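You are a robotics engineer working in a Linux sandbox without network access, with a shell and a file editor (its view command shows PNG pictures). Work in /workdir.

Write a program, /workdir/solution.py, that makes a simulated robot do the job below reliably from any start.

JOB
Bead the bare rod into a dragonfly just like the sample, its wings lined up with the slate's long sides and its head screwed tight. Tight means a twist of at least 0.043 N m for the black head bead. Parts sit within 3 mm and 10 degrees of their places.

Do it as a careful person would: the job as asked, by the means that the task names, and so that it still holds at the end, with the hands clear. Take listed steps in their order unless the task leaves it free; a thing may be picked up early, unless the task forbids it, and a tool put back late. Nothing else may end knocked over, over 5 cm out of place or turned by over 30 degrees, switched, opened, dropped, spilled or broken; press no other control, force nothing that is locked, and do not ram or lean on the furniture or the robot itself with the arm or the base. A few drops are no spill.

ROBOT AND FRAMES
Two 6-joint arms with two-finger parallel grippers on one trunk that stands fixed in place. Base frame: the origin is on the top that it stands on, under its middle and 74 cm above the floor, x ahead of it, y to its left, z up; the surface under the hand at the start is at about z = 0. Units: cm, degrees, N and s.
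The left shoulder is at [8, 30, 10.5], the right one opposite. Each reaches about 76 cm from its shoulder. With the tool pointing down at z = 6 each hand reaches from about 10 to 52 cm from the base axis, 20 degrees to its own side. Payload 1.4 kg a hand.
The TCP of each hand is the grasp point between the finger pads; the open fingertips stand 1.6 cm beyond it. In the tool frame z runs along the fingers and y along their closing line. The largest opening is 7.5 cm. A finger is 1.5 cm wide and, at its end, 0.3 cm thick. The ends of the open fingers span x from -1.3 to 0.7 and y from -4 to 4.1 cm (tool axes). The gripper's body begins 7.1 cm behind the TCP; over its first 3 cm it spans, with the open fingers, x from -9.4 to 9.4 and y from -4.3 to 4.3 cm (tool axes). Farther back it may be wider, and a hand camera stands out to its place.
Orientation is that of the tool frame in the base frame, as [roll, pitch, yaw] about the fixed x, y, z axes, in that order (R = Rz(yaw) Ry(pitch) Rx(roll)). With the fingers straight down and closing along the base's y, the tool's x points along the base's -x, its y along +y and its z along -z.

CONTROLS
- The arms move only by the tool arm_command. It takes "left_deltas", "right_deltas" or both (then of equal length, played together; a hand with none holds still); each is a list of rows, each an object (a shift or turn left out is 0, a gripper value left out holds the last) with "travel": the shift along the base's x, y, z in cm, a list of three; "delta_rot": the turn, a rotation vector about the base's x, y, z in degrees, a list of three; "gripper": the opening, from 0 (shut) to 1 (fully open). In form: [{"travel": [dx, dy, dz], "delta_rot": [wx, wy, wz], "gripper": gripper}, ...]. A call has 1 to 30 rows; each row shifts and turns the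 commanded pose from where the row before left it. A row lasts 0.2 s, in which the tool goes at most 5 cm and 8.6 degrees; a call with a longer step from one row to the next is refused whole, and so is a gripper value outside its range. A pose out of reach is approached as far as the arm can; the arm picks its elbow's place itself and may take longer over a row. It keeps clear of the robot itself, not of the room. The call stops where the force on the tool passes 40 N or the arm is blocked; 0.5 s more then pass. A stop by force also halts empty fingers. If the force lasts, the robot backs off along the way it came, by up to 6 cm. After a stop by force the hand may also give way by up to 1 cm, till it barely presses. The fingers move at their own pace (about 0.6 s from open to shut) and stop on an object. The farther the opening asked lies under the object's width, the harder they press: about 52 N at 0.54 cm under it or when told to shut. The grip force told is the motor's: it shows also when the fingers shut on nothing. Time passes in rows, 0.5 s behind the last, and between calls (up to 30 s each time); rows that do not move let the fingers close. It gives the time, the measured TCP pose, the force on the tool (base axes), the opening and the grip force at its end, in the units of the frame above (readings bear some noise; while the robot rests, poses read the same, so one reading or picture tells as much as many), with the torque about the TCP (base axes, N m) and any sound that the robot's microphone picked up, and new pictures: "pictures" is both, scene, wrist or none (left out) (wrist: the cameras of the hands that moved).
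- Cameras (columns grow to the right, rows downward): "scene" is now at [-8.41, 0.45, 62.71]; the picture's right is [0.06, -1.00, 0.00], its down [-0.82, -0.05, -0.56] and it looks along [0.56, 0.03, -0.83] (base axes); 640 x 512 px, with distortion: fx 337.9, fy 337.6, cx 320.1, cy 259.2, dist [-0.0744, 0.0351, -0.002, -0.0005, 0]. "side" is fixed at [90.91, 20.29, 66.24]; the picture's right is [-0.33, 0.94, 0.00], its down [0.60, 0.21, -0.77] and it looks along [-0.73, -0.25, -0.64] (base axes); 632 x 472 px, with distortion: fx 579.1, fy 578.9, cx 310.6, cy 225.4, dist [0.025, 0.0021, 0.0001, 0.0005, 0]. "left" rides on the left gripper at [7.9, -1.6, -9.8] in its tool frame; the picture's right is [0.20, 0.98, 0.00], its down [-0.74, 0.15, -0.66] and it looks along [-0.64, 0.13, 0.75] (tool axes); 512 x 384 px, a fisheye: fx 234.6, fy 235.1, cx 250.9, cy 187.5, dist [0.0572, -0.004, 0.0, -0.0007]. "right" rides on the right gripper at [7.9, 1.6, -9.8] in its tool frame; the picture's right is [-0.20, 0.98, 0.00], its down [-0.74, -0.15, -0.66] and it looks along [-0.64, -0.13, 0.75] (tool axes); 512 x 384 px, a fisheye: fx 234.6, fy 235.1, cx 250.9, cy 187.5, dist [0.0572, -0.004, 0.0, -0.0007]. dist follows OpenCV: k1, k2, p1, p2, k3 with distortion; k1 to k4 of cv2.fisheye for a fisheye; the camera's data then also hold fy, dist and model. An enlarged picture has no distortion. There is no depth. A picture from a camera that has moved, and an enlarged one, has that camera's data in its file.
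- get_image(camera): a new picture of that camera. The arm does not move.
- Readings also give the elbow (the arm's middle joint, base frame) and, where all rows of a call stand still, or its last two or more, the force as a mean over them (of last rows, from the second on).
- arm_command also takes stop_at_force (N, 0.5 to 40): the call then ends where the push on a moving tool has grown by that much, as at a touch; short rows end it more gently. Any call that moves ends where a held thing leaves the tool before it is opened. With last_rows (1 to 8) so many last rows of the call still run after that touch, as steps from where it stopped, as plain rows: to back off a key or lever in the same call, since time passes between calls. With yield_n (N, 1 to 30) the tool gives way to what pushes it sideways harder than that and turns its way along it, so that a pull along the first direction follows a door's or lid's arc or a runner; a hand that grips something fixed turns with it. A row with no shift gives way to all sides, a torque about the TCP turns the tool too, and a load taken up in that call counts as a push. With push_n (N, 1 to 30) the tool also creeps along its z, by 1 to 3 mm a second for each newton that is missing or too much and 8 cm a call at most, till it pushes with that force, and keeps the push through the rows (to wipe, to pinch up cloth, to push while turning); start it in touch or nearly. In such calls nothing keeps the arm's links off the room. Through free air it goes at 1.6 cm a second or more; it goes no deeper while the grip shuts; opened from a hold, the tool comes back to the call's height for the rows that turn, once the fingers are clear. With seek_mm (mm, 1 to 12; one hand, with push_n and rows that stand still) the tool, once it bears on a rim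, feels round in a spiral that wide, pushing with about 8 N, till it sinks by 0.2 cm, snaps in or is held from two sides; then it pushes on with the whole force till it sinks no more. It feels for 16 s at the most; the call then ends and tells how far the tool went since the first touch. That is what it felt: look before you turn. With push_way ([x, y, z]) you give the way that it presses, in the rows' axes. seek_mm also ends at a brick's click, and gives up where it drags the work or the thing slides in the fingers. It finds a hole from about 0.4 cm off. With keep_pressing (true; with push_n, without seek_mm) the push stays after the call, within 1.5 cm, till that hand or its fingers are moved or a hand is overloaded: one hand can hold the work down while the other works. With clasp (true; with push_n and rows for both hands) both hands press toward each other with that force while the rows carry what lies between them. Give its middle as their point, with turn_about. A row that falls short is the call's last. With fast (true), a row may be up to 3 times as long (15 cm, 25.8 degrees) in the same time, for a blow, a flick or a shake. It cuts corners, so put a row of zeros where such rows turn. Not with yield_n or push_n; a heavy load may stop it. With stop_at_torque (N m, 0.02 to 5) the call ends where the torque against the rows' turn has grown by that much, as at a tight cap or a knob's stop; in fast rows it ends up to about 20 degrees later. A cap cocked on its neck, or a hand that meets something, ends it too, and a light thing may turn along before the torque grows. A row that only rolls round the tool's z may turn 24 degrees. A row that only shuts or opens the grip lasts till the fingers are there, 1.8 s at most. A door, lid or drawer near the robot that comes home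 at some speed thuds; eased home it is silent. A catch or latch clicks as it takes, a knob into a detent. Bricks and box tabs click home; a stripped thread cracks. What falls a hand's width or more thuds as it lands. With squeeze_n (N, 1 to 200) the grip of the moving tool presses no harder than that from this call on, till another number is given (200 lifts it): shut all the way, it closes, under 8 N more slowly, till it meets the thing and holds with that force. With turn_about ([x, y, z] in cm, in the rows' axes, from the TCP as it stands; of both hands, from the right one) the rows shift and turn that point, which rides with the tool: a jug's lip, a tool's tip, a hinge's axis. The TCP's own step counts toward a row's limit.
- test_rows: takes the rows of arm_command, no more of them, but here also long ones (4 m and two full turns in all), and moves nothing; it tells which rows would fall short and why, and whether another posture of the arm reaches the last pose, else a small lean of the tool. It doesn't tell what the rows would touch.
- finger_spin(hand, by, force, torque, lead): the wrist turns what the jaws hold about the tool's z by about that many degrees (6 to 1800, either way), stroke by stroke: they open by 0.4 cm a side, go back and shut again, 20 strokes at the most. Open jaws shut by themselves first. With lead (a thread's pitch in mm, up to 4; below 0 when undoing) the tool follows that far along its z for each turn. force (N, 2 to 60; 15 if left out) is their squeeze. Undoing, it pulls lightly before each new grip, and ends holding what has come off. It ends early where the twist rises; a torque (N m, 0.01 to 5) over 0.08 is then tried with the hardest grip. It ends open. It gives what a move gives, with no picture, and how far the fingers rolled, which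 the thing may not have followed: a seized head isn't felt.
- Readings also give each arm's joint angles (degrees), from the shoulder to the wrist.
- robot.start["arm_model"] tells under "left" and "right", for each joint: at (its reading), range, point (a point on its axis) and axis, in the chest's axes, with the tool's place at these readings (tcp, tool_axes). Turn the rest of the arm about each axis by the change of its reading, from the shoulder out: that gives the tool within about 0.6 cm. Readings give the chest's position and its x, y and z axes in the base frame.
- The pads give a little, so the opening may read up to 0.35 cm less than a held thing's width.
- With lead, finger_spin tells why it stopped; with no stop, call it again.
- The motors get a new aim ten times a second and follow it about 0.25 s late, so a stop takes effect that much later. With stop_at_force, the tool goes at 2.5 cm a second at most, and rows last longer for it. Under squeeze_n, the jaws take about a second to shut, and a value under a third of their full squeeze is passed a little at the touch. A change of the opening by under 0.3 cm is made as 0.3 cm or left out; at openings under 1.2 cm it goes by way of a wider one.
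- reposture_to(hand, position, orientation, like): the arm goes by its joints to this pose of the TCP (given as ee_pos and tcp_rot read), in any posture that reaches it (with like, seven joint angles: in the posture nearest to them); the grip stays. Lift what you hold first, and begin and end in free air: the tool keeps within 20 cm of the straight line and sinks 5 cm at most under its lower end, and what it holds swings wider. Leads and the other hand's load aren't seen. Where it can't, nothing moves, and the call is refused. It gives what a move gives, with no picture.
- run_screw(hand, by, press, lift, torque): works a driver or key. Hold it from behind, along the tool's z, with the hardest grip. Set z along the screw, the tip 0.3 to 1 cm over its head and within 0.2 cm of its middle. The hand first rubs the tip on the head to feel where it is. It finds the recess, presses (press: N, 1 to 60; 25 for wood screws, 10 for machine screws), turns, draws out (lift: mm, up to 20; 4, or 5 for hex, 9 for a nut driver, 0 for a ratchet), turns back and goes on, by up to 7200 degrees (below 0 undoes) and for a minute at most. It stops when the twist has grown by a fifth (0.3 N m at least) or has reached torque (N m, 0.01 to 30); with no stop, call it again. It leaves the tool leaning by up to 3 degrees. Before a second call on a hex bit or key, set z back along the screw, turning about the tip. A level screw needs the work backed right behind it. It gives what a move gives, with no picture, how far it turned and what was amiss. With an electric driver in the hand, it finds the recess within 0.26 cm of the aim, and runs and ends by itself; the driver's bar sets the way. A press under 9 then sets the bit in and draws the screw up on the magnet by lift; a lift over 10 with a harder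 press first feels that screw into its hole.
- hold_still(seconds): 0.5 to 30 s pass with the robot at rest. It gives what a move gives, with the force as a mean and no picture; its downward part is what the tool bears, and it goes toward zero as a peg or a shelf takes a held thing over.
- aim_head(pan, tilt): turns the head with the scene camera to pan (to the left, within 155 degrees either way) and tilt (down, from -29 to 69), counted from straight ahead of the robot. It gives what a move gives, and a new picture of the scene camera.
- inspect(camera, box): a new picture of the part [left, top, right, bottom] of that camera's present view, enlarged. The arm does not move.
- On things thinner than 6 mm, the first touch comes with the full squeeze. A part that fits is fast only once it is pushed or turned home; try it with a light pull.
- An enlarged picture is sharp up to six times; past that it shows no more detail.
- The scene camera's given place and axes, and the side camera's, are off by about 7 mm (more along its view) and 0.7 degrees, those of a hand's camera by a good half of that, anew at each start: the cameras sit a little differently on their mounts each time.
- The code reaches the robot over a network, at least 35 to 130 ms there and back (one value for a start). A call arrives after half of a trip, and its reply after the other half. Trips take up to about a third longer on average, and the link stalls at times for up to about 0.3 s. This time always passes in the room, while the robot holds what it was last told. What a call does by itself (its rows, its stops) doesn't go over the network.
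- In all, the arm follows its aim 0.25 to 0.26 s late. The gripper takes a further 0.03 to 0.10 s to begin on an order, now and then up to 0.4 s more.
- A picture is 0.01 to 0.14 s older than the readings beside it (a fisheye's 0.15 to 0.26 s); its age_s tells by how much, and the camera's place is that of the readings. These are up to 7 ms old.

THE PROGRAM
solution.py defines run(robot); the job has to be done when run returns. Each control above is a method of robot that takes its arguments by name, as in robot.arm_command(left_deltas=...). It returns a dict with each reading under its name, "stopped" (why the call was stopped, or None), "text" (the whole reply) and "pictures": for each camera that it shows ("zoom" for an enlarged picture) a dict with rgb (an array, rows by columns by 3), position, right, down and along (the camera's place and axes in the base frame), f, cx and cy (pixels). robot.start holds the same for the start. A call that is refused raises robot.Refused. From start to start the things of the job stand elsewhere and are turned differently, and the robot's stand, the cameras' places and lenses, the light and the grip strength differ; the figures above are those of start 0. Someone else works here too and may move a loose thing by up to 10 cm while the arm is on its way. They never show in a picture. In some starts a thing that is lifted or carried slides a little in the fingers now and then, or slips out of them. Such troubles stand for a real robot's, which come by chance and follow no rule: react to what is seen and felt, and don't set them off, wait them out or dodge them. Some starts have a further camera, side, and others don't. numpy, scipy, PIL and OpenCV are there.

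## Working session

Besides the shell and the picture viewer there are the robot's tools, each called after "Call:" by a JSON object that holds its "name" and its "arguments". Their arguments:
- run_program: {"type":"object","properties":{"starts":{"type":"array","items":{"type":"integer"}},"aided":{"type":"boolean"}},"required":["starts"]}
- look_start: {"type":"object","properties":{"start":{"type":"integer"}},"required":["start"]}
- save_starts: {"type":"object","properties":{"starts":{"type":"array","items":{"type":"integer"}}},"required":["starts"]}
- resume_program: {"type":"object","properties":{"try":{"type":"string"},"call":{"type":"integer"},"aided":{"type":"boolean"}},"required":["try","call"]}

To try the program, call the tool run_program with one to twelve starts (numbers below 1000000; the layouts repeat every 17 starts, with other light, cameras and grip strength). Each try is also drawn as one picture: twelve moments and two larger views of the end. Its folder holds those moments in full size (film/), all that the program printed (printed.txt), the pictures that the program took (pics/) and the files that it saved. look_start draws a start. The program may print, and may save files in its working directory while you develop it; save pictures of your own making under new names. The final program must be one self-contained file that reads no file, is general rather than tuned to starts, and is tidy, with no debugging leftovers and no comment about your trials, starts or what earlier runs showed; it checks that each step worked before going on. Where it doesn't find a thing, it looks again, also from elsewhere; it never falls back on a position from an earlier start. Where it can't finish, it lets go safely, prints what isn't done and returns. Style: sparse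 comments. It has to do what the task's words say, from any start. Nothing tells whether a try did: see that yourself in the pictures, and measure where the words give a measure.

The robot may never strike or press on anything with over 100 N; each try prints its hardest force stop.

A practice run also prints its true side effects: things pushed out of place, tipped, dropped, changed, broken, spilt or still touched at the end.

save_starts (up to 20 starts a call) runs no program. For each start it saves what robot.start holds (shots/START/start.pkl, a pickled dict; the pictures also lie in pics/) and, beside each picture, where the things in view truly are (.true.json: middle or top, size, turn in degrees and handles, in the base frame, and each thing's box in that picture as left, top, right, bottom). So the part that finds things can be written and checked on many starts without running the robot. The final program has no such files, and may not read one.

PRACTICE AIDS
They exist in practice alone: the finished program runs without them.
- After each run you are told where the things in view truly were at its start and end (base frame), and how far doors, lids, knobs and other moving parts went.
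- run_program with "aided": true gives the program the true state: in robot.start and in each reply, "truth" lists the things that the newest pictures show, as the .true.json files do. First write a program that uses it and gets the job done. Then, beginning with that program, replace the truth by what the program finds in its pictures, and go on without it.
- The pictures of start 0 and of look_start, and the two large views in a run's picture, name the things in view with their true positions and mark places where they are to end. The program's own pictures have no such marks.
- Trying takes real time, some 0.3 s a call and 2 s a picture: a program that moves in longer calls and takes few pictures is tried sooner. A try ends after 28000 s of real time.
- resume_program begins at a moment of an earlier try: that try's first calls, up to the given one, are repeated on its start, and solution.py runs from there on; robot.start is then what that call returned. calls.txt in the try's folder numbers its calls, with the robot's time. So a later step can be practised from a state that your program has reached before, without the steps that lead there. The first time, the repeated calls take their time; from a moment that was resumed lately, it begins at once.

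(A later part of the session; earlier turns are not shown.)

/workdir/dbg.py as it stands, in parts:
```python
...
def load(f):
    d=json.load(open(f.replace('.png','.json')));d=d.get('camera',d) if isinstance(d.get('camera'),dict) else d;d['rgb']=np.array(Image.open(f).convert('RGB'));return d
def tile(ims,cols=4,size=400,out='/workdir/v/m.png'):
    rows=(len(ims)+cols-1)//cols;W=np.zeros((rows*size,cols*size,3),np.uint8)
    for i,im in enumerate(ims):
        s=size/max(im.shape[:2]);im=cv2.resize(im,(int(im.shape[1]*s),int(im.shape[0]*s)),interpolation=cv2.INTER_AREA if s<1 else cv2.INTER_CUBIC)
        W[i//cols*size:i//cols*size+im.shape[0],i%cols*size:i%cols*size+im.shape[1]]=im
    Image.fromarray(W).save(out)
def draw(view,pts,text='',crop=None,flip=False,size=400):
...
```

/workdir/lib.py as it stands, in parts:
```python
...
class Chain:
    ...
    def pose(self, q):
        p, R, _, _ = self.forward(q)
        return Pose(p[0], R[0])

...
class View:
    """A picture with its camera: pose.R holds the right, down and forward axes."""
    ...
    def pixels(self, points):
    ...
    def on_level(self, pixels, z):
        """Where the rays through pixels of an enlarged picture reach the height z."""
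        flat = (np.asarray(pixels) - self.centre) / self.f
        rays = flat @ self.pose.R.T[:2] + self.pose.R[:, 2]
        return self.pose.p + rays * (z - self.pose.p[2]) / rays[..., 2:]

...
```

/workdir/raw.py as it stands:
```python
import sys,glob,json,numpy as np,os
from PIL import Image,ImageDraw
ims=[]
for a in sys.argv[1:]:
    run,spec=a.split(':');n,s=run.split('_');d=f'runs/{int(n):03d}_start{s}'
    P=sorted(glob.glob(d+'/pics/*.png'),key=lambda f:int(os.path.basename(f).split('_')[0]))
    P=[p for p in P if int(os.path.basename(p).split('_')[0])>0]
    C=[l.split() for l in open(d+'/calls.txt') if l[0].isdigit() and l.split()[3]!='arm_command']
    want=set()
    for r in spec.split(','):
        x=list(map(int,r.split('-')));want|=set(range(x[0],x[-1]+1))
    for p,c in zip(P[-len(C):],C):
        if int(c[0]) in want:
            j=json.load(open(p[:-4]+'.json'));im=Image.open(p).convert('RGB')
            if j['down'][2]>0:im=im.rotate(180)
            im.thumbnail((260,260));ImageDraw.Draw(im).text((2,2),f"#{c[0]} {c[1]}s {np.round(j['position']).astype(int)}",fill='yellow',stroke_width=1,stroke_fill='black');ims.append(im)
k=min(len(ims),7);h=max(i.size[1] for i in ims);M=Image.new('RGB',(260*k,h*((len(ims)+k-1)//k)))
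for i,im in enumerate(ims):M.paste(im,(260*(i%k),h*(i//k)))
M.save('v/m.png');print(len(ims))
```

View /workdir/runs/038_start218/film.png

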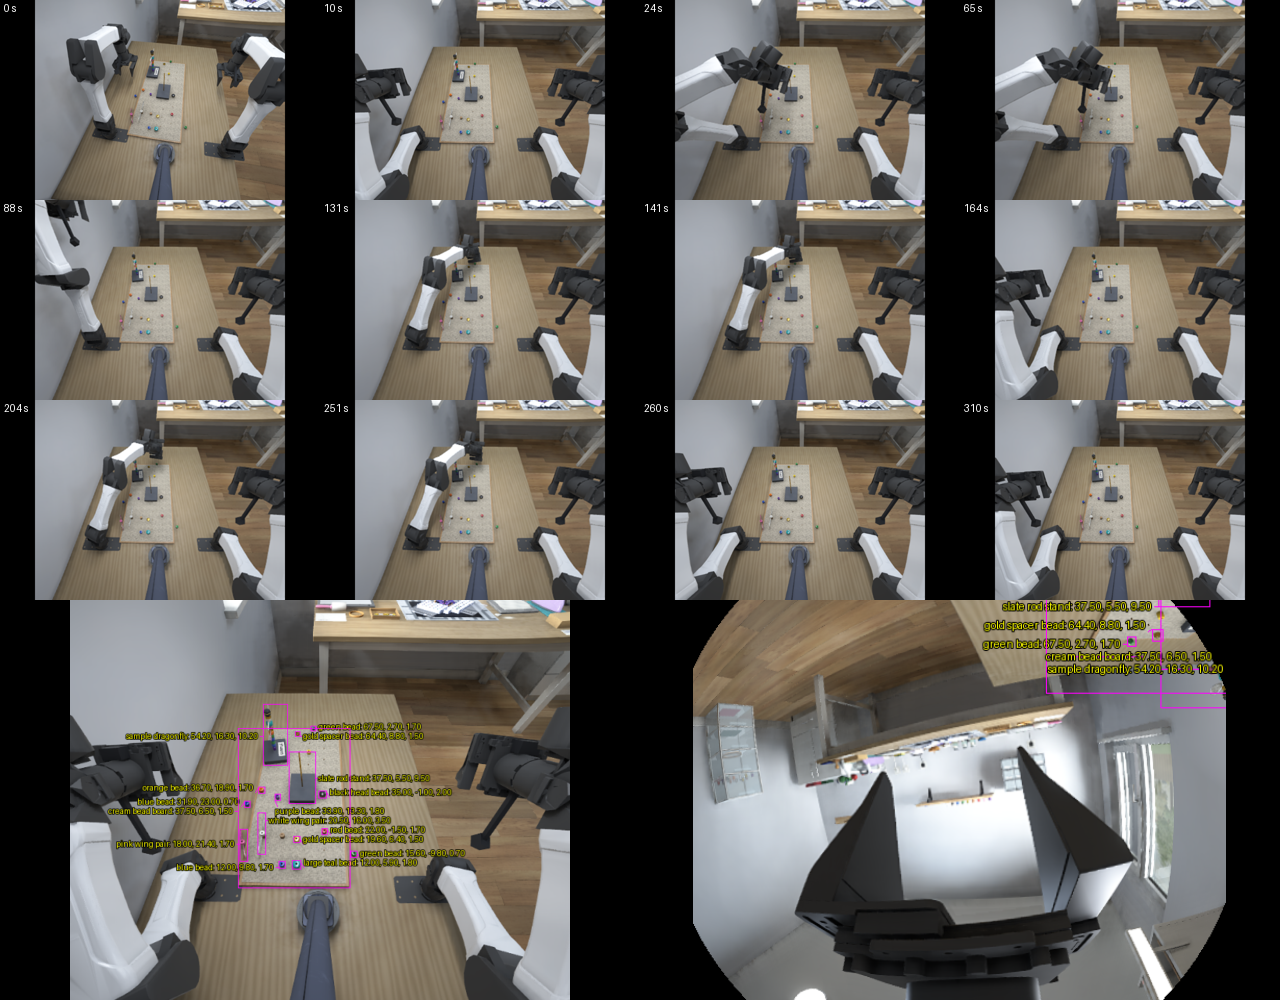

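```bash
cd /workdir && sed -n 70,109p runs/038_start218/calls.txt | grep -v inspect; python raw.py 38_218:28,29,47,48,71,72,89,90,91 38_213:375,378,382,383,388,389,391,394,397,413,415,418,420,436,438; grep -n "slide_closer\|examine . green\|choose_grasp  green\[6" runs/037_start150/log.txt | cut -c1-230; cat src/d_survey.py | sed -n 95,207p; ls -ld --time-style=full-iso runs/034* runs/033_start51 runs/035_start119 runs/036* | cut -c24-; ls -l --time-style=full-iso runs/034_start114/pics | sed -n '2p;$p'; ls -l --time-style=full-iso runs/038_start*/printed.txt | cut -c24-
```

```text
70 203.8 s arm_command
73 211.3 s arm_command
74 212.4 s aim_head
87 251.0 s arm_command
90 258.6 s arm_command
91 259.7 s aim_head
104 298.1 s arm_command
107 302.2 s arm_command
108 309.5 s arm_command
109 310.4 s arm_command
23
5:34#26 choose_grasp  green[68.11  3.09  1.66]z[-0. -0.  1.]x0s1.29 -> G(9.5 l green az-22 t50 sl0 w3.2) 
6:80#30 examine L green[68.11  3.09  1.66]z[-0. -0.  1.]x0s1.29 -> [66.48  2.92  0.44]z[ 0.04 -0.01  1.  ]x0 TRUE green [15.6, -9.8, 0.7] y128.0 t180 | green [67.8, 4.1, 1.7] y-59.0 t0
7:86#32 sink l 2.14 b0.00 got 0.52 r68 slide_closer
8:88#33 sink l 1.63 b0.30 got 0.28 r68 slide_closer
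9:89#34 sink l 1.35 b0.70 got 0.07 r69 slide_closer
10:90#35 sink l 1.27 b1.10 got -0.01 r69 slide_closer
11:92#36 sink l 1.28 b1.50 got -0.01 r69 slide_closer
12:99#38 sink l -2.50 b0.00 got -2.59 r68 slide_closer
13:101#39 slide_closer  D(-3.4 l [70.75  4.63  5.73]z[ 0.72 -0.31 -0.62]x83 [-5.87 -8.7   0.  ]) -> None TRUE green [15.6, -9.8, 0.7] y128.0 t180 | green [67.8, 4.1, 1.7] y-59.0 t0
15:110#54 choose_grasp  green[68.68  1.49  1.69]z[ 0. -0.  1.]x-0s1.21 -> G(21.7 l green az25 t49 sl-24 w2.5) 
16:148#57 examine L green[68.68  1.49  1.69]z[ 0. -0.  1.]x-0s1.21 -> [68.82  0.41  2.19]z[ 0.   -0.02  1.  ]x1 TRUE green [15.6, -9.8, 0.7] y128.0 t180 | green [68.4, 2.5, 1.7] y-45.0 t0
17:154#59 sink l 3.43 b0.00 got 3.42 r71 slide_closer
18:162#61 sink l -2.50 b0.00 got -1.52 r69 slide_closer
19:164#62 slide_closer  D(-3.7 l [71.05  3.11  5.92]z[ 0.77 -0.35 -0.53]x79 [-5.79 -6.89  0.  ]) -> None TRUE green [15.6, -9.8, 0.7] y128.0 t180 | green [68.4, 2.5, 1.7] y-45.0 t0
21:172#76 choose_grasp  green[67.14 -0.78  1.64]z[-0. -0.  1.]x-0s1.29 -> G(7.4 r green az52 t50 sl-8 w2.5) 
22:208#79 examine R green[67.14 -0.78  1.64]z[-0. -0.  1.]x-0s1.29 -> [67.62  0.31  2.17]z[ 0.04 -0.01  1.  ]x0 TRUE green [15.6, -9.8, 0.7] y128.0 t180 | green [66.8, 0.2, 1.7] y-15.0 t180
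23:215#81 sink r 2.61 b0.00 got 2.35 r71 slide_closer
24:217#82 sink r 0.26 b0.30 got 0.01 r71 slide_closer
25:218#83 sink r 0.25 b0.70 got 0.21 r72 slide_closer
26:224#85 sink r -2.50 b0.00 got -1.11 r67 slide_closer
27:226#86 slide_closer  D(-3.0 r [69.35  0.34  6.12]z[ 0.75  0.24 -0.62]x108 [-5.09 -3.18  0.  ]) -> None TRUE green [15.6, -9.8, 0.7] y128.0 t180 | green [66.8, 0.2, 1.7] y-15.0 t180
61:360#168 choose_grasp  green[62.58 -2.92  1.67]z[-0.  0.  1.]x-0s1.31 -> G(0.2 r green az28 t40 sl0 w3.2) 
63:370#172 examine L green[ 15.86 -10.83   0.62]z[ 0. -0.  1.]x-0s1.24 -> [ 15.26 -10.96   0.97]z[ 0.01 -0.05  1.  ]x0 TRUE green [15.6, -9.8, 0.7] y128.0 t180 | green [62.3, -1.9, 1.7] y-11.0 t180
96:490#240 choose_grasp  green[62.58 -2.92  1.67]z[-0.  0.  1.]x-0s1.31 -> G(0.2 r green az28 t40 sl0 w3.2) 
97:495#243 examine R green[62.58 -2.92  1.67]z[-0.  0.  1.]x-0s1.31 -> [63.04 -2.33  1.27]z[0.01 0.01 1.  ]x0 TRUE green [37.5, 5.5, 6.5] y-169.0 t180 | green [62.3, -1.9, 1.7] y-11.0 t180
def beside_board(board, part):
    """Where a bead on the table seems to reach into the board, shifts it clear."""
    past = past_edges(board, part.pose.p)
    if 0.4 <= past.max() < part.shape.radius + 0.1:
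        outward = board.R[:, past.argmax()] * np.sign(board.into(part.pose.p)[past.argmax()])
        part.pose = part.pose.shifted(outward * (part.shape.radius + 0.1 - past.max()))
    return part


def stacked(slate, shapes):
    """The parts as they sit on a slate's rod."""
    tops = np.cumsum([s.height for s in shapes])
    return [Part(s, slate.shifted(Z * (top - s.height / 2))) for s, top in zip(shapes, tops)]


def blobs(view, shape, free):
    """Pixels that may be the middle of such a bead."""
    scale = view.f[0] / view.pose.p[2] * 0.8
    fit = view.likeness(shape)
    if shape.colour in ('dark', 'pale'):
        value = np.log(view.hsv[..., 2] + 0.1)
        filled = cv2.morphologyEx(value, cv2.MORPH_CLOSE, np.ones((int(0.8 * scale),) * 2))
        near, far = (cv2.blur(filled, (int(k * shape.radius * scale),) * 2) for k in (1.3, 4))
        hole = cv2.blur(filled - value, (int(0.4 * scale),) * 2)
        peaks = (far - near if shape is HEAD else (near - far) * hole) * cv2.blur(fit, (int(scale),) * 2) * free
        least = 0.05 if shape is HEAD else 0.02
    else:
        mask = (fit > (0.62 if 15 < shape.colour[0] < 60 else 0.3)) * free
        peaks, least = cv2.GaussianBlur(mask.astype(np.float32), (0, 0), 0.5 * scale), 0.1
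    rows, columns = np.nonzero((peaks > least) & (peaks == cv2.dilate(peaks, np.ones((int(2.2 * scale),) * 2))))
    return np.c_[columns, rows][np.argsort(-peaks[rows, columns])]


def find_parts(view, board, fixed, shapes):
    """Loose parts in the view; the silhouettes of the fixed ones are left out."""
    free = np.zeros(view.rgb.shape[:2], np.uint8)
    ground = view.on_level(np.dstack(np.meshgrid(*[np.arange(0, n, 4) for n in view.size])), 0)
    free |= cv2.resize(np.all(np.abs(ground[..., :2] - [43, 0]) < [40, 45], axis=2).astype(np.uint8), tuple(view.size))
    for part in fixed:
        for solid in (part.shape, *part.shape.blades):
            points = part.pose.out(solid.points)
            if view.pose.into(points)[:, 2].min() > 3:
                hull = cv2.convexHull(view.pixels(points).astype(np.int32))
                cv2.fillConvexPoly(free, hull, 0)
                cv2.polylines(free, [hull], True, 0, int(0.5 * view.scale_at(part.pose.p)) + 1)
    found = []
    for shape in shapes:
        for pixel in blobs(view, shape, free)[:25 if shape is HEAD else 8]:
            rest = 1.9 if shape.blades else shape.height / 2
            middle = view.on_level(pixel, floor_under(board, view.on_level(pixel, rest + 0.8)) + rest)
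            near = view.around(middle, 8 if shape.blades else 3)
            if shape.blades:
                pose, score = locate(near, shape, Pose(middle, np.eye(3)), 0.5, 0.3, 2)
                pose, blades = wing_direction(near, shape, pose)
                score = 0.5 * score + 0.3 * hole_contrast(near, shape, pose) + blades
            elif shape is HEAD and near.around(middle, 1.2).likeness(SHAPES['gold']).max() < 0.35:
                continue
            else:
                pose, score = identify(near, shape, Pose(middle, np.eye(3)), 0.6, 0.2, 2)
            found.append(beside_board(board, Part(shape, at_rest(pose), score)))
    return distinct(found)


def distinct(parts):
    kept = []
    for part in sorted(parts, key=lambda p: -p.score):
        single = part.shape is HEAD or part.shape.blades
        known = any(norm(part.pose.p - k.pose.p) < 1.2 or (single and k.shape is part.shape) for k in kept)
        if part.score > 0.3 and not known:
            kept.append(part)
    return kept


def find_pegs(view, board, parts):
    """The empty pins and posts that stand on the felt."""
    step, half = 0.1, FELT.points.max(0) - 1
    grid = board.out(np.dstack(np.meshgrid(*(np.arange(-h, h, step) for h in half[:2]), 0.3)))
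    plan = sample(view.likeness(FELT), view.pixels(grid))
    _, _, boxes, middles = cv2.connectedComponentsWithStats(np.uint8(plan < np.median(plan) - 0.2))
    pegs = []
    for box, middle in zip(boxes[1:], middles[1:].astype(int)):
        shape, spot = PIN if box[2:4].min() * step < 0.8 else POST, grid[middle[1], middle[0]]
        spot = view.on_level(view.pixels(spot), BOARD_SIZE[2] + shape.height / 2)
        taken = any(norm(np.cross(p.pose.p - spot, unit(spot - view.pose.p))) < p.shape.radius + 0.2 for p in parts)
        if box[4] > 3 and box[2:4].max() * step < 3.5 and not taken:
            pegs.append(Part(shape, Pose(spot, np.eye(3))))
    return pegs


def read_stack(view, slate):
    """The parts on a slate's rod from the foot up to the head, and how well the least clear of them fits."""
    length = ROD_LENGTH - THREAD_LENGTH
    head, _ = locate(view, HEAD, slate.shifted(Z * (length + HEAD.height / 2)), 1.5, 0.1, 1)
    axis = (head.p - slate.p) / (length + HEAD.height / 2)
    ring = np.array([heading(bearing(view.pose.p - slate.p) + a) for a in np.linspace(-55, 55, 11)])
    notches, readings = round(length / 0.2), []
    for shift in np.arange(-0.3, 0.35, 0.15):
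        best = {0: []}
        for notch in range(notches):
            for shape in [s for s in SHAPES.values() if s is not HEAD and notch in best]:
                heights = shift + 0.2 * notch + shape.height * np.linspace(0.15, 0.7, 5)
                pixels = view.pixels(slate.p + shape.radius * ring + heights[:, None, None] * axis)
                colour = sample(view.likeness(shape), pixels) / (0.95 if shape.colour == 'pale' else 0.4)
                stack = best[notch] + [(shape, np.minimum(colour, 1).mean())]
                top = notch + round(shape.height / 0.2)
                best[top] = max(stack, best.get(top, stack), key=stack_fit)
        readings.append(best[notches])
    stack = max(readings, key=stack_fit)
    return [shape for shape, _ in stack] + [HEAD], min(fit for _, fit in stack)


def stack_fit(stack):
    return sum(shape.height * fit - 0.05 for shape, fit in stack)
t 4096 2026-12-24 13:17:06.678164451 +0000 runs/033_start51
t 4096 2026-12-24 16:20:36.837669997 +0000 runs/034_start114
t 4096 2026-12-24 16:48:28.417594928 +0000 runs/035_start119
t 4096 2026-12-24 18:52:24.781260969 +0000 runs/036_start123
t 4096 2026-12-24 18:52:14.317261439 +0000 runs/036_start124
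t 4096 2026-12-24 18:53:15.169258706 +0000 runs/036_start140
t 4096 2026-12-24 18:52:15.249261397 +0000 runs/036_start141
t 4096 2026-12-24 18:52:26.517260891 +0000 runs/036_start158
t 4096 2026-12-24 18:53:23.929258313 +0000 runs/036_start175
-rw-r--r-- 1 agent agent    268 1970-01-01 00:00:00.000000000 +0000 000_left.json
-rw-r--r-- 1 agent agent 527521 1970-01-01 00:00:00.000000000 +0000 927_zoom.png
t 297 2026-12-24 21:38:59.920812099 +0000 runs/038_start211/printed.txt
t  27 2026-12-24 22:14:11.036717291 +0000 runs/038_start212/printed.txt
t 466 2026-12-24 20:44:23.708959230 +0000 runs/038_start213/printed.txt
t 188 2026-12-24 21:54:31.300770271 +0000 runs/038_start214/printed.txt
t  27 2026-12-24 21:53:17.424773589 +0000 runs/038_start215/printed.txt
t  95 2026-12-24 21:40:12.576808836 +0000 runs/038_start216/printed.txt
t  27 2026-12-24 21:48:41.340785988 +0000 runs/038_start217/printed.txt
t 745 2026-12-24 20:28:24.397002311 +0000 runs/038_start218/printed.txt
t 291 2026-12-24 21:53:15.876773658 +0000 runs/038_start219/printed.txt
t  27 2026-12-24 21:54:22.804770653 +0000 runs/038_start220/printed.txt
```

View /workdir/v/m.png

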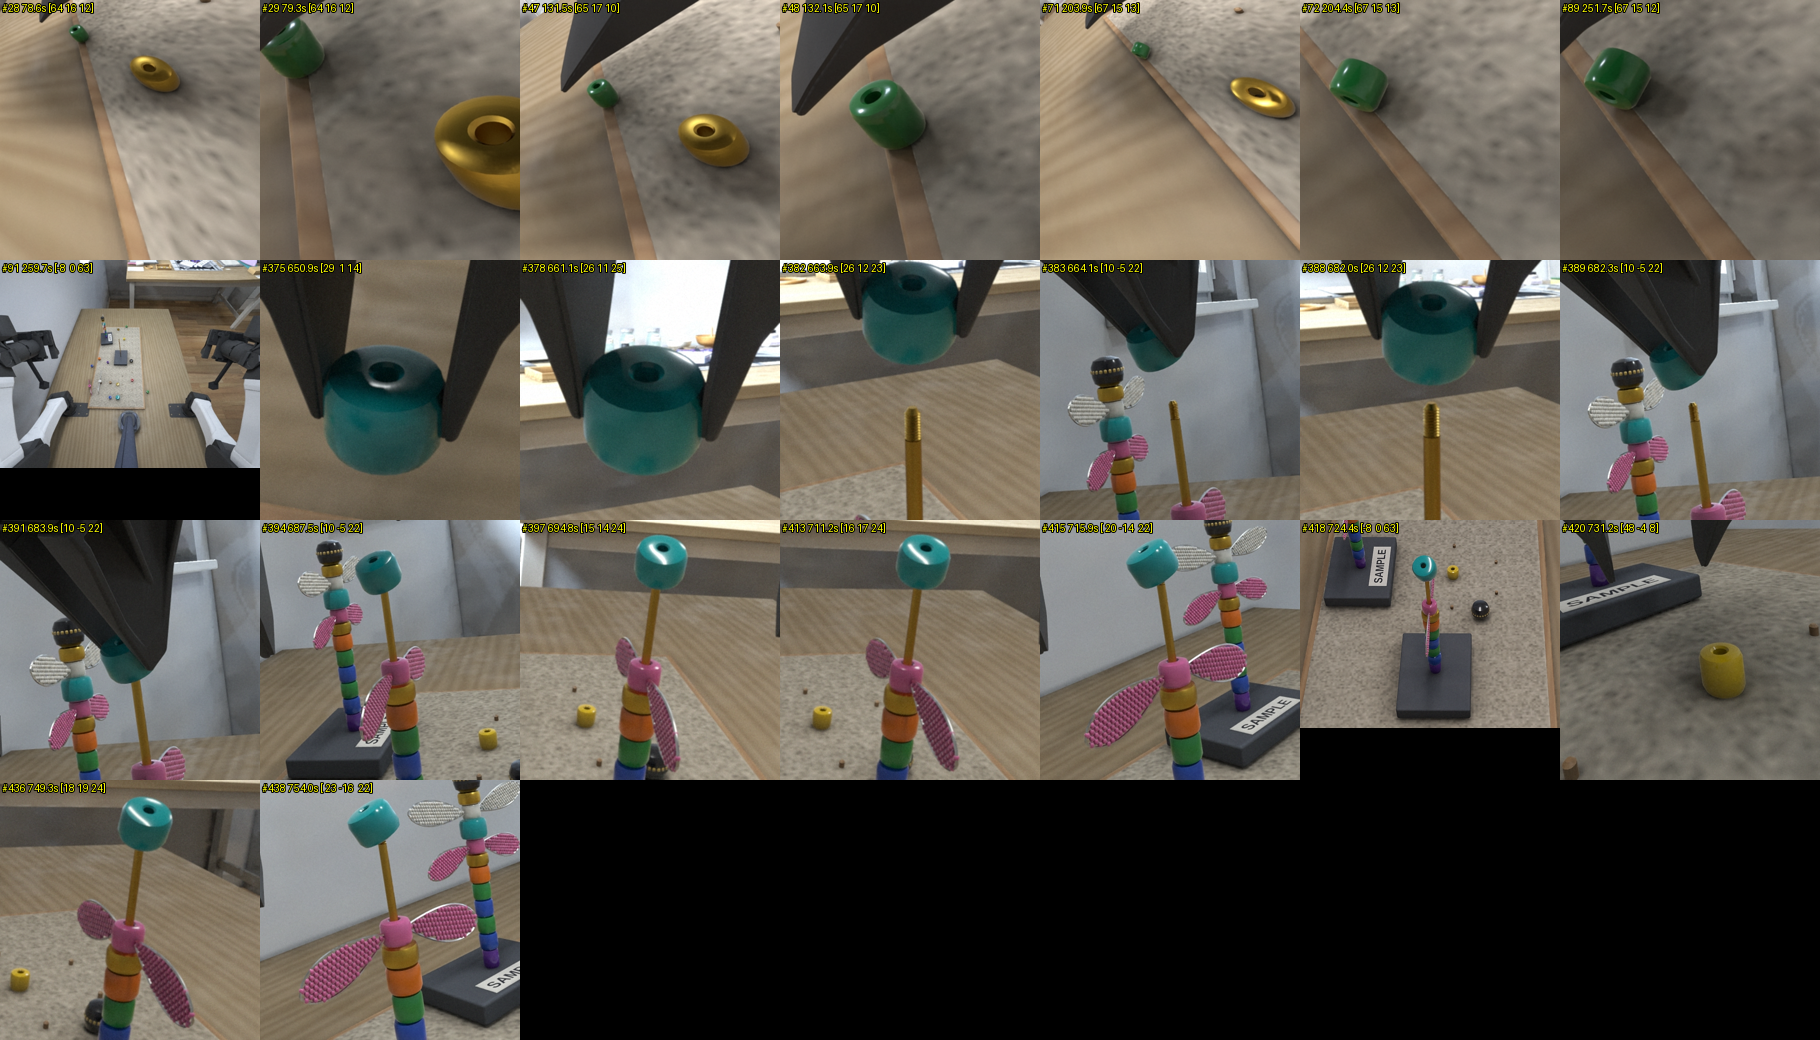

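```bash
cd /workdir; find . -maxdepth 2 -newermt '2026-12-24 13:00' ! -newermt '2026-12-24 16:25' -printf '%TH:%TM %p\n' | sort | awk '{print}' | tail -14; ls -ltr --time-style=+%H:%M /tmp/bash_jobs.*/ | awk '{print $6}' | awk -F: '$1>=14 && $1<=16' | uniq | tr '\n' ' '; cat > t73.py <<'E'
from lib import *
import dbg,glob,os
d='runs/038_start218'
P=sorted(glob.glob(d+'/pics/*.png'),key=lambda f:int(os.path.basename(f).split('_')[0]));P=[p for p in P if int(os.path.basename(p).split('_')[0])>0]
C=[int(l.split()[0]) for l in open(d+'/calls.txt') if l[0].isdigit() and l.split()[3]!='arm_command']
M=dict(zip(C,P[-len(C):]));ims=[]
for c,pts in ((1,[]),(2,[]),(21,[[37.5,5.5,18],[37.5,5.5,14]]),(22,[[54,15.5,18.4]]),(24,[[37.5,5.5,18],[37.5,5.5,14]]),(28,[[67.8,4.1,1.7],[64.4,8.8,1.5]]),(47,[[67.8,4.1,1.7],[64.4,8.8,1.5]]),(71,[[67.5,2.7,1.7],[64.4,8.8,1.5]])):
    v=View(dbg.load(M[c]));ims.append(dbg.draw(v,[v.pixels(np.array(p,float))+np.array([[a,b] for a in(-3,0,3) for b in (-3,0,3)]) for p in pts] or [[0,0]],f'#{c}',flip=v.pose.R[2,1]>0))
    print(c,v.pose.p,v.centre,v.on_level(v.size/2,1.7))
dbg.tile(ims,4,380)
E
python t73.py; grep -n "def locate_loose" -A22 src/b_vision.py; grep -n "def at_rest" -A10 src/*.py; grep -n "def locate(" -A14 src/b_vision.py; grep -n "ROD_LENGTH.*=" src/b_vision.py; cat exp/noscrew.py; sed -n 81,140p exp/trace.py
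```

```text
13:50 ./t59.py
13:51 ./t60.py
13:52 ./src
13:53 ./t20.py
13:54 ./e2.py
13:54 ./lint.py
13:54 ./src/a_geom.py
13:54 ./src/d_survey.py
13:54 ./src/e_room.py
13:54 ./src/g_slide.py
13:58 ./sim.py
16:20 ./runs/034_start114
16:21 ./raw.py
16:23 ./t61.py
1 [31.92 27.84 21.51] [618.5 514.4] [43.95 23.66  1.7 ]
2 [31.92 27.84 21.51] [-110.7  387.2] [43.85 37.17  1.7 ]
21 [15.13 13.98 23.92] [337.7 318.9] [ 82.35 -15.83   1.7 ]
22 [15.14 13.99 23.92] [ 78.5 329.7] [59.84 25.64  1.7 ]
24 [ 21.19 -15.06  21.59] [206.9 314. ] [86.9  68.12  1.7 ]
28 [64.07 16.33 12.46] [520.9 520.9] [66.79 11.63  1.7 ]
47 [64.54 16.97  9.91] [583.3 424.8] [65.98  9.22  1.7 ]
71 [66.8  15.28 13.38] [506.9 506.9] [68.46 11.    1.7 ]
388:def locate_loose(view, shape, guess, reach, depth_spread, wide=None):
389-    """Where a pale hub and its post disagree, the blades in the wide view decide."""
390-    fit = locate(view, shape, guess, reach, depth_spread, 5)
391-    if shape.colour != 'pale':
392-        return fit
393-    led, score = locate_by_post(view, shape, guess, reach, depth_spread)
394-    return max(fit, (led, score - 0.2), key=lambda fit: fit[1] + wing_direction(wide or view, shape, fit[0])[1])
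395-
396-
397-def rivals(shape):
398-    return [other for other in SHAPES.values() if other.colour == shape.colour]
399-
400-
401-def identify(view, shape, expected, reach, depth_spread, lean_spread):
402-    """The pose of a loose bead that may stand, lean or lie, and its score."""
403-    if shape is HEAD:
404-        pose = search(view, shape, expected, reach, count=1)[0]
405-        for _ in range(2):
406-            pose, belt = orient_head(view, pose)
407-            pose, score = refine(view, shape, pose, Pose(expected.p, pose.R), depth_spread, 0.5)
408-        if view.scale_at(pose.p) > 40:
409-            pose, _ = fit_belt(view, pose, pose, depth_spread, 4)
410-        return pose, (score + 0.4 * belt) * min(1, tint(view, shape, pose) / 0.3)
src/b_vision.py:422:def at_rest(pose):
src/b_vision.py-423-    """The pose with its axis set exactly upright or level, where it nearly is."""
src/b_vision.py-424-    axis = pose.R[:, 2]
src/b_vision.py-425-    for exact in (Z, -Z, unit(axis * [1, 1, 0])):
src/b_vision.py-426-        if angle(axis, exact) < 18:
src/b_vision.py-427-            return pose.turned(turn_between(axis, exact), pose.p)
src/b_vision.py-428-    return pose
311:def locate(view, shape, guess, reach, depth_spread, lean_spread, hidden=None):
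312-    """The shape's pose near the guess, and a score from 0 to 1."""
313-    span = depth_spread / norm(guess.p - view.pose.p)
314-    depths = 1 + 0.05 * np.arange(-round(span / 0.035), round(span / 0.035) + 1) if shape.name != 'rod' else (1,)
315-    pitches = np.linspace(-1.5, 1.5, 7) * np.max(lean_spread) if shape.blades and shape.whole is shape else (0,)
316-    fits = []
317-    for start in search(view, shape, guess, reach, hidden, depths, pitches):
318-        pose, score = refine(view, shape, start, guess, depth_spread, lean_spread, hidden)
319-        score *= min(1, tint(view, shape, pose, hidden) / 0.3)
320-        if shape is HEAD and view.scale_at(pose.p) > 40:
321-            pose, dots = fit_belt(view, pose, guess, depth_spread, lean_spread)
322-            score += 0.04 * dots
323-        fits.append((pose, score))
324-    return max(fits, key=lambda fit: fit[1])
325-
61:SLATE_TOP, ROD_LENGTH, THREAD_LENGTH = 2.8, 15.2, 0.6
def screw_tight(bench):
    raise KeyboardInterrupt
_t0=time.time()
_pl0=_pl
def _pl(self,*a,**k):
    if _T[0]>1150 or time.time()-_t0>2500:raise KeyboardInterrupt
    return _pl0(self,*a,**k)
_run2=run
def run(robot):
    try:_run2(robot)
    except KeyboardInterrupt:print('cut at',_T,'done',_B[0].done,round(time.time()-_t0))
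_trace('get_acquainted',lambda b:str([(''.join(s.name[:2] for s in o),round(f,2)) for o,f in b.readings])+str([a.errors for a in b.arms]))
_sk=Arm.sink
def _sink(s,d,b=0):
    z=s.tool.out(CORNER)[2];_sk(s,d,b);log('sink',s.name[0],f'{d:.2f} b{b:.2f} got {z-s.tool.out(CORNER)[2]:.2f} r{s.distance_of(s.tool.p):.0f}',sys._getframe(1).f_code.co_name)
Arm.sink=_sink
_trace('comb');_trace('hold_slate',lambda b,a,p:f'{b.stand.into(a.tool.out(CORNER))} {a.force}');_trace('wing_errors',lambda b:_fmt(b.stand)+_true('wing','stand'))
_trace('screw_tight',lambda b:_save(b))
_pl=Arm.play;_P=[0]
def _play(self,P,*a,**k):
    _P[0]=np.array(P);a0=self.aim.copy()
    try:return _pl(self,P,*a,**k)
    finally:print(f'{_T[0]:.0f}#{_T[1]}',self.name[0],'/'.join(sys._getframe(i).f_code.co_name for i in(3,2,1)),'q',self.q,'q-aim',(self.q-self.aim).round(1),'c',self.tool.out(CORNER),'w',self.width,'f',self.force.round(),'dm',(self.told.p-self.nominal.pose(self.q).p).round(2),file=_mv)
_mv=open('moves.txt','w',buffering=1);np.set_printoptions(linewidth=200)
Arm.play=_play
_mo=mosaic
def mosaic(*a):
    v=_mo(*a);pickle.dump((cv2.imencode('.jpg',(v.rgb[...,::-1]*255+.5).astype(np.uint8),[1,95,cv2.IMWRITE_JPEG_SAMPLING_FACTOR,cv2.IMWRITE_JPEG_SAMPLING_FACTOR_444])[1],v.f,v.centre,v.pose.p,v.pose.R,_truth.get('t')),open(f'dbg/raw{_T[1]}.pkl','wb'));return v
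_sv=Bench.survey
def _survey(self):
    _B[0]=self;_sv(self);log('survey',_fmt(self.board),_fmt(self.stand),[s.name[:2] for s in self.order],' '.join(f'{p.shape.name}{p.pose.p.round(1)}t{angle(p.pose.R[:,2],Z):.0f}s{p.score:.1f}' for p in self.parts))
Bench.survey=_survey
class _Robot:
    def __init__(s,r):s.r=r;s.start=r.start;s.Refused=r.Refused
    def __getattr__(s,n):
        def f(**k):
            r=getattr(s.r,n)(**k);_T[1]+=1;_T[0]=r.get('time_s',_T[0])
            if r.get('truth') and r.get('pictures'):_truth['t']=r['truth']
            for l in r['text'].split('\n'):
                if 'leant' in l or 'slid' in l or 'slip' in l or 'touch' in l:log('TEXT',l[:150])
            if 'heard:' in r['text']:log('HEARD',r['text'].partition('heard:')[2].partition('\n')[0][:80])
            if 'out of reach' in r['text']:log('REACH',[l for l in r['text'].split('\n') if 'reach' in l],[r.get(h+'_joint angles') for h in('left','right')],_P[0].round().tolist())
            if r.get('stopped'):log('STOP',r['stopped'][:120],[(r.get(h+'_joint angles'),r.get(h+'_elbow'),r.get(h+'_wrist_force')) for h in('left','right')],_P[0].round().tolist()[:14])
            return r
        return f
_run=run
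def run(robot):
    _run(_Robot(robot));log('end');print('time',_T,'done',_B[0].done)
```

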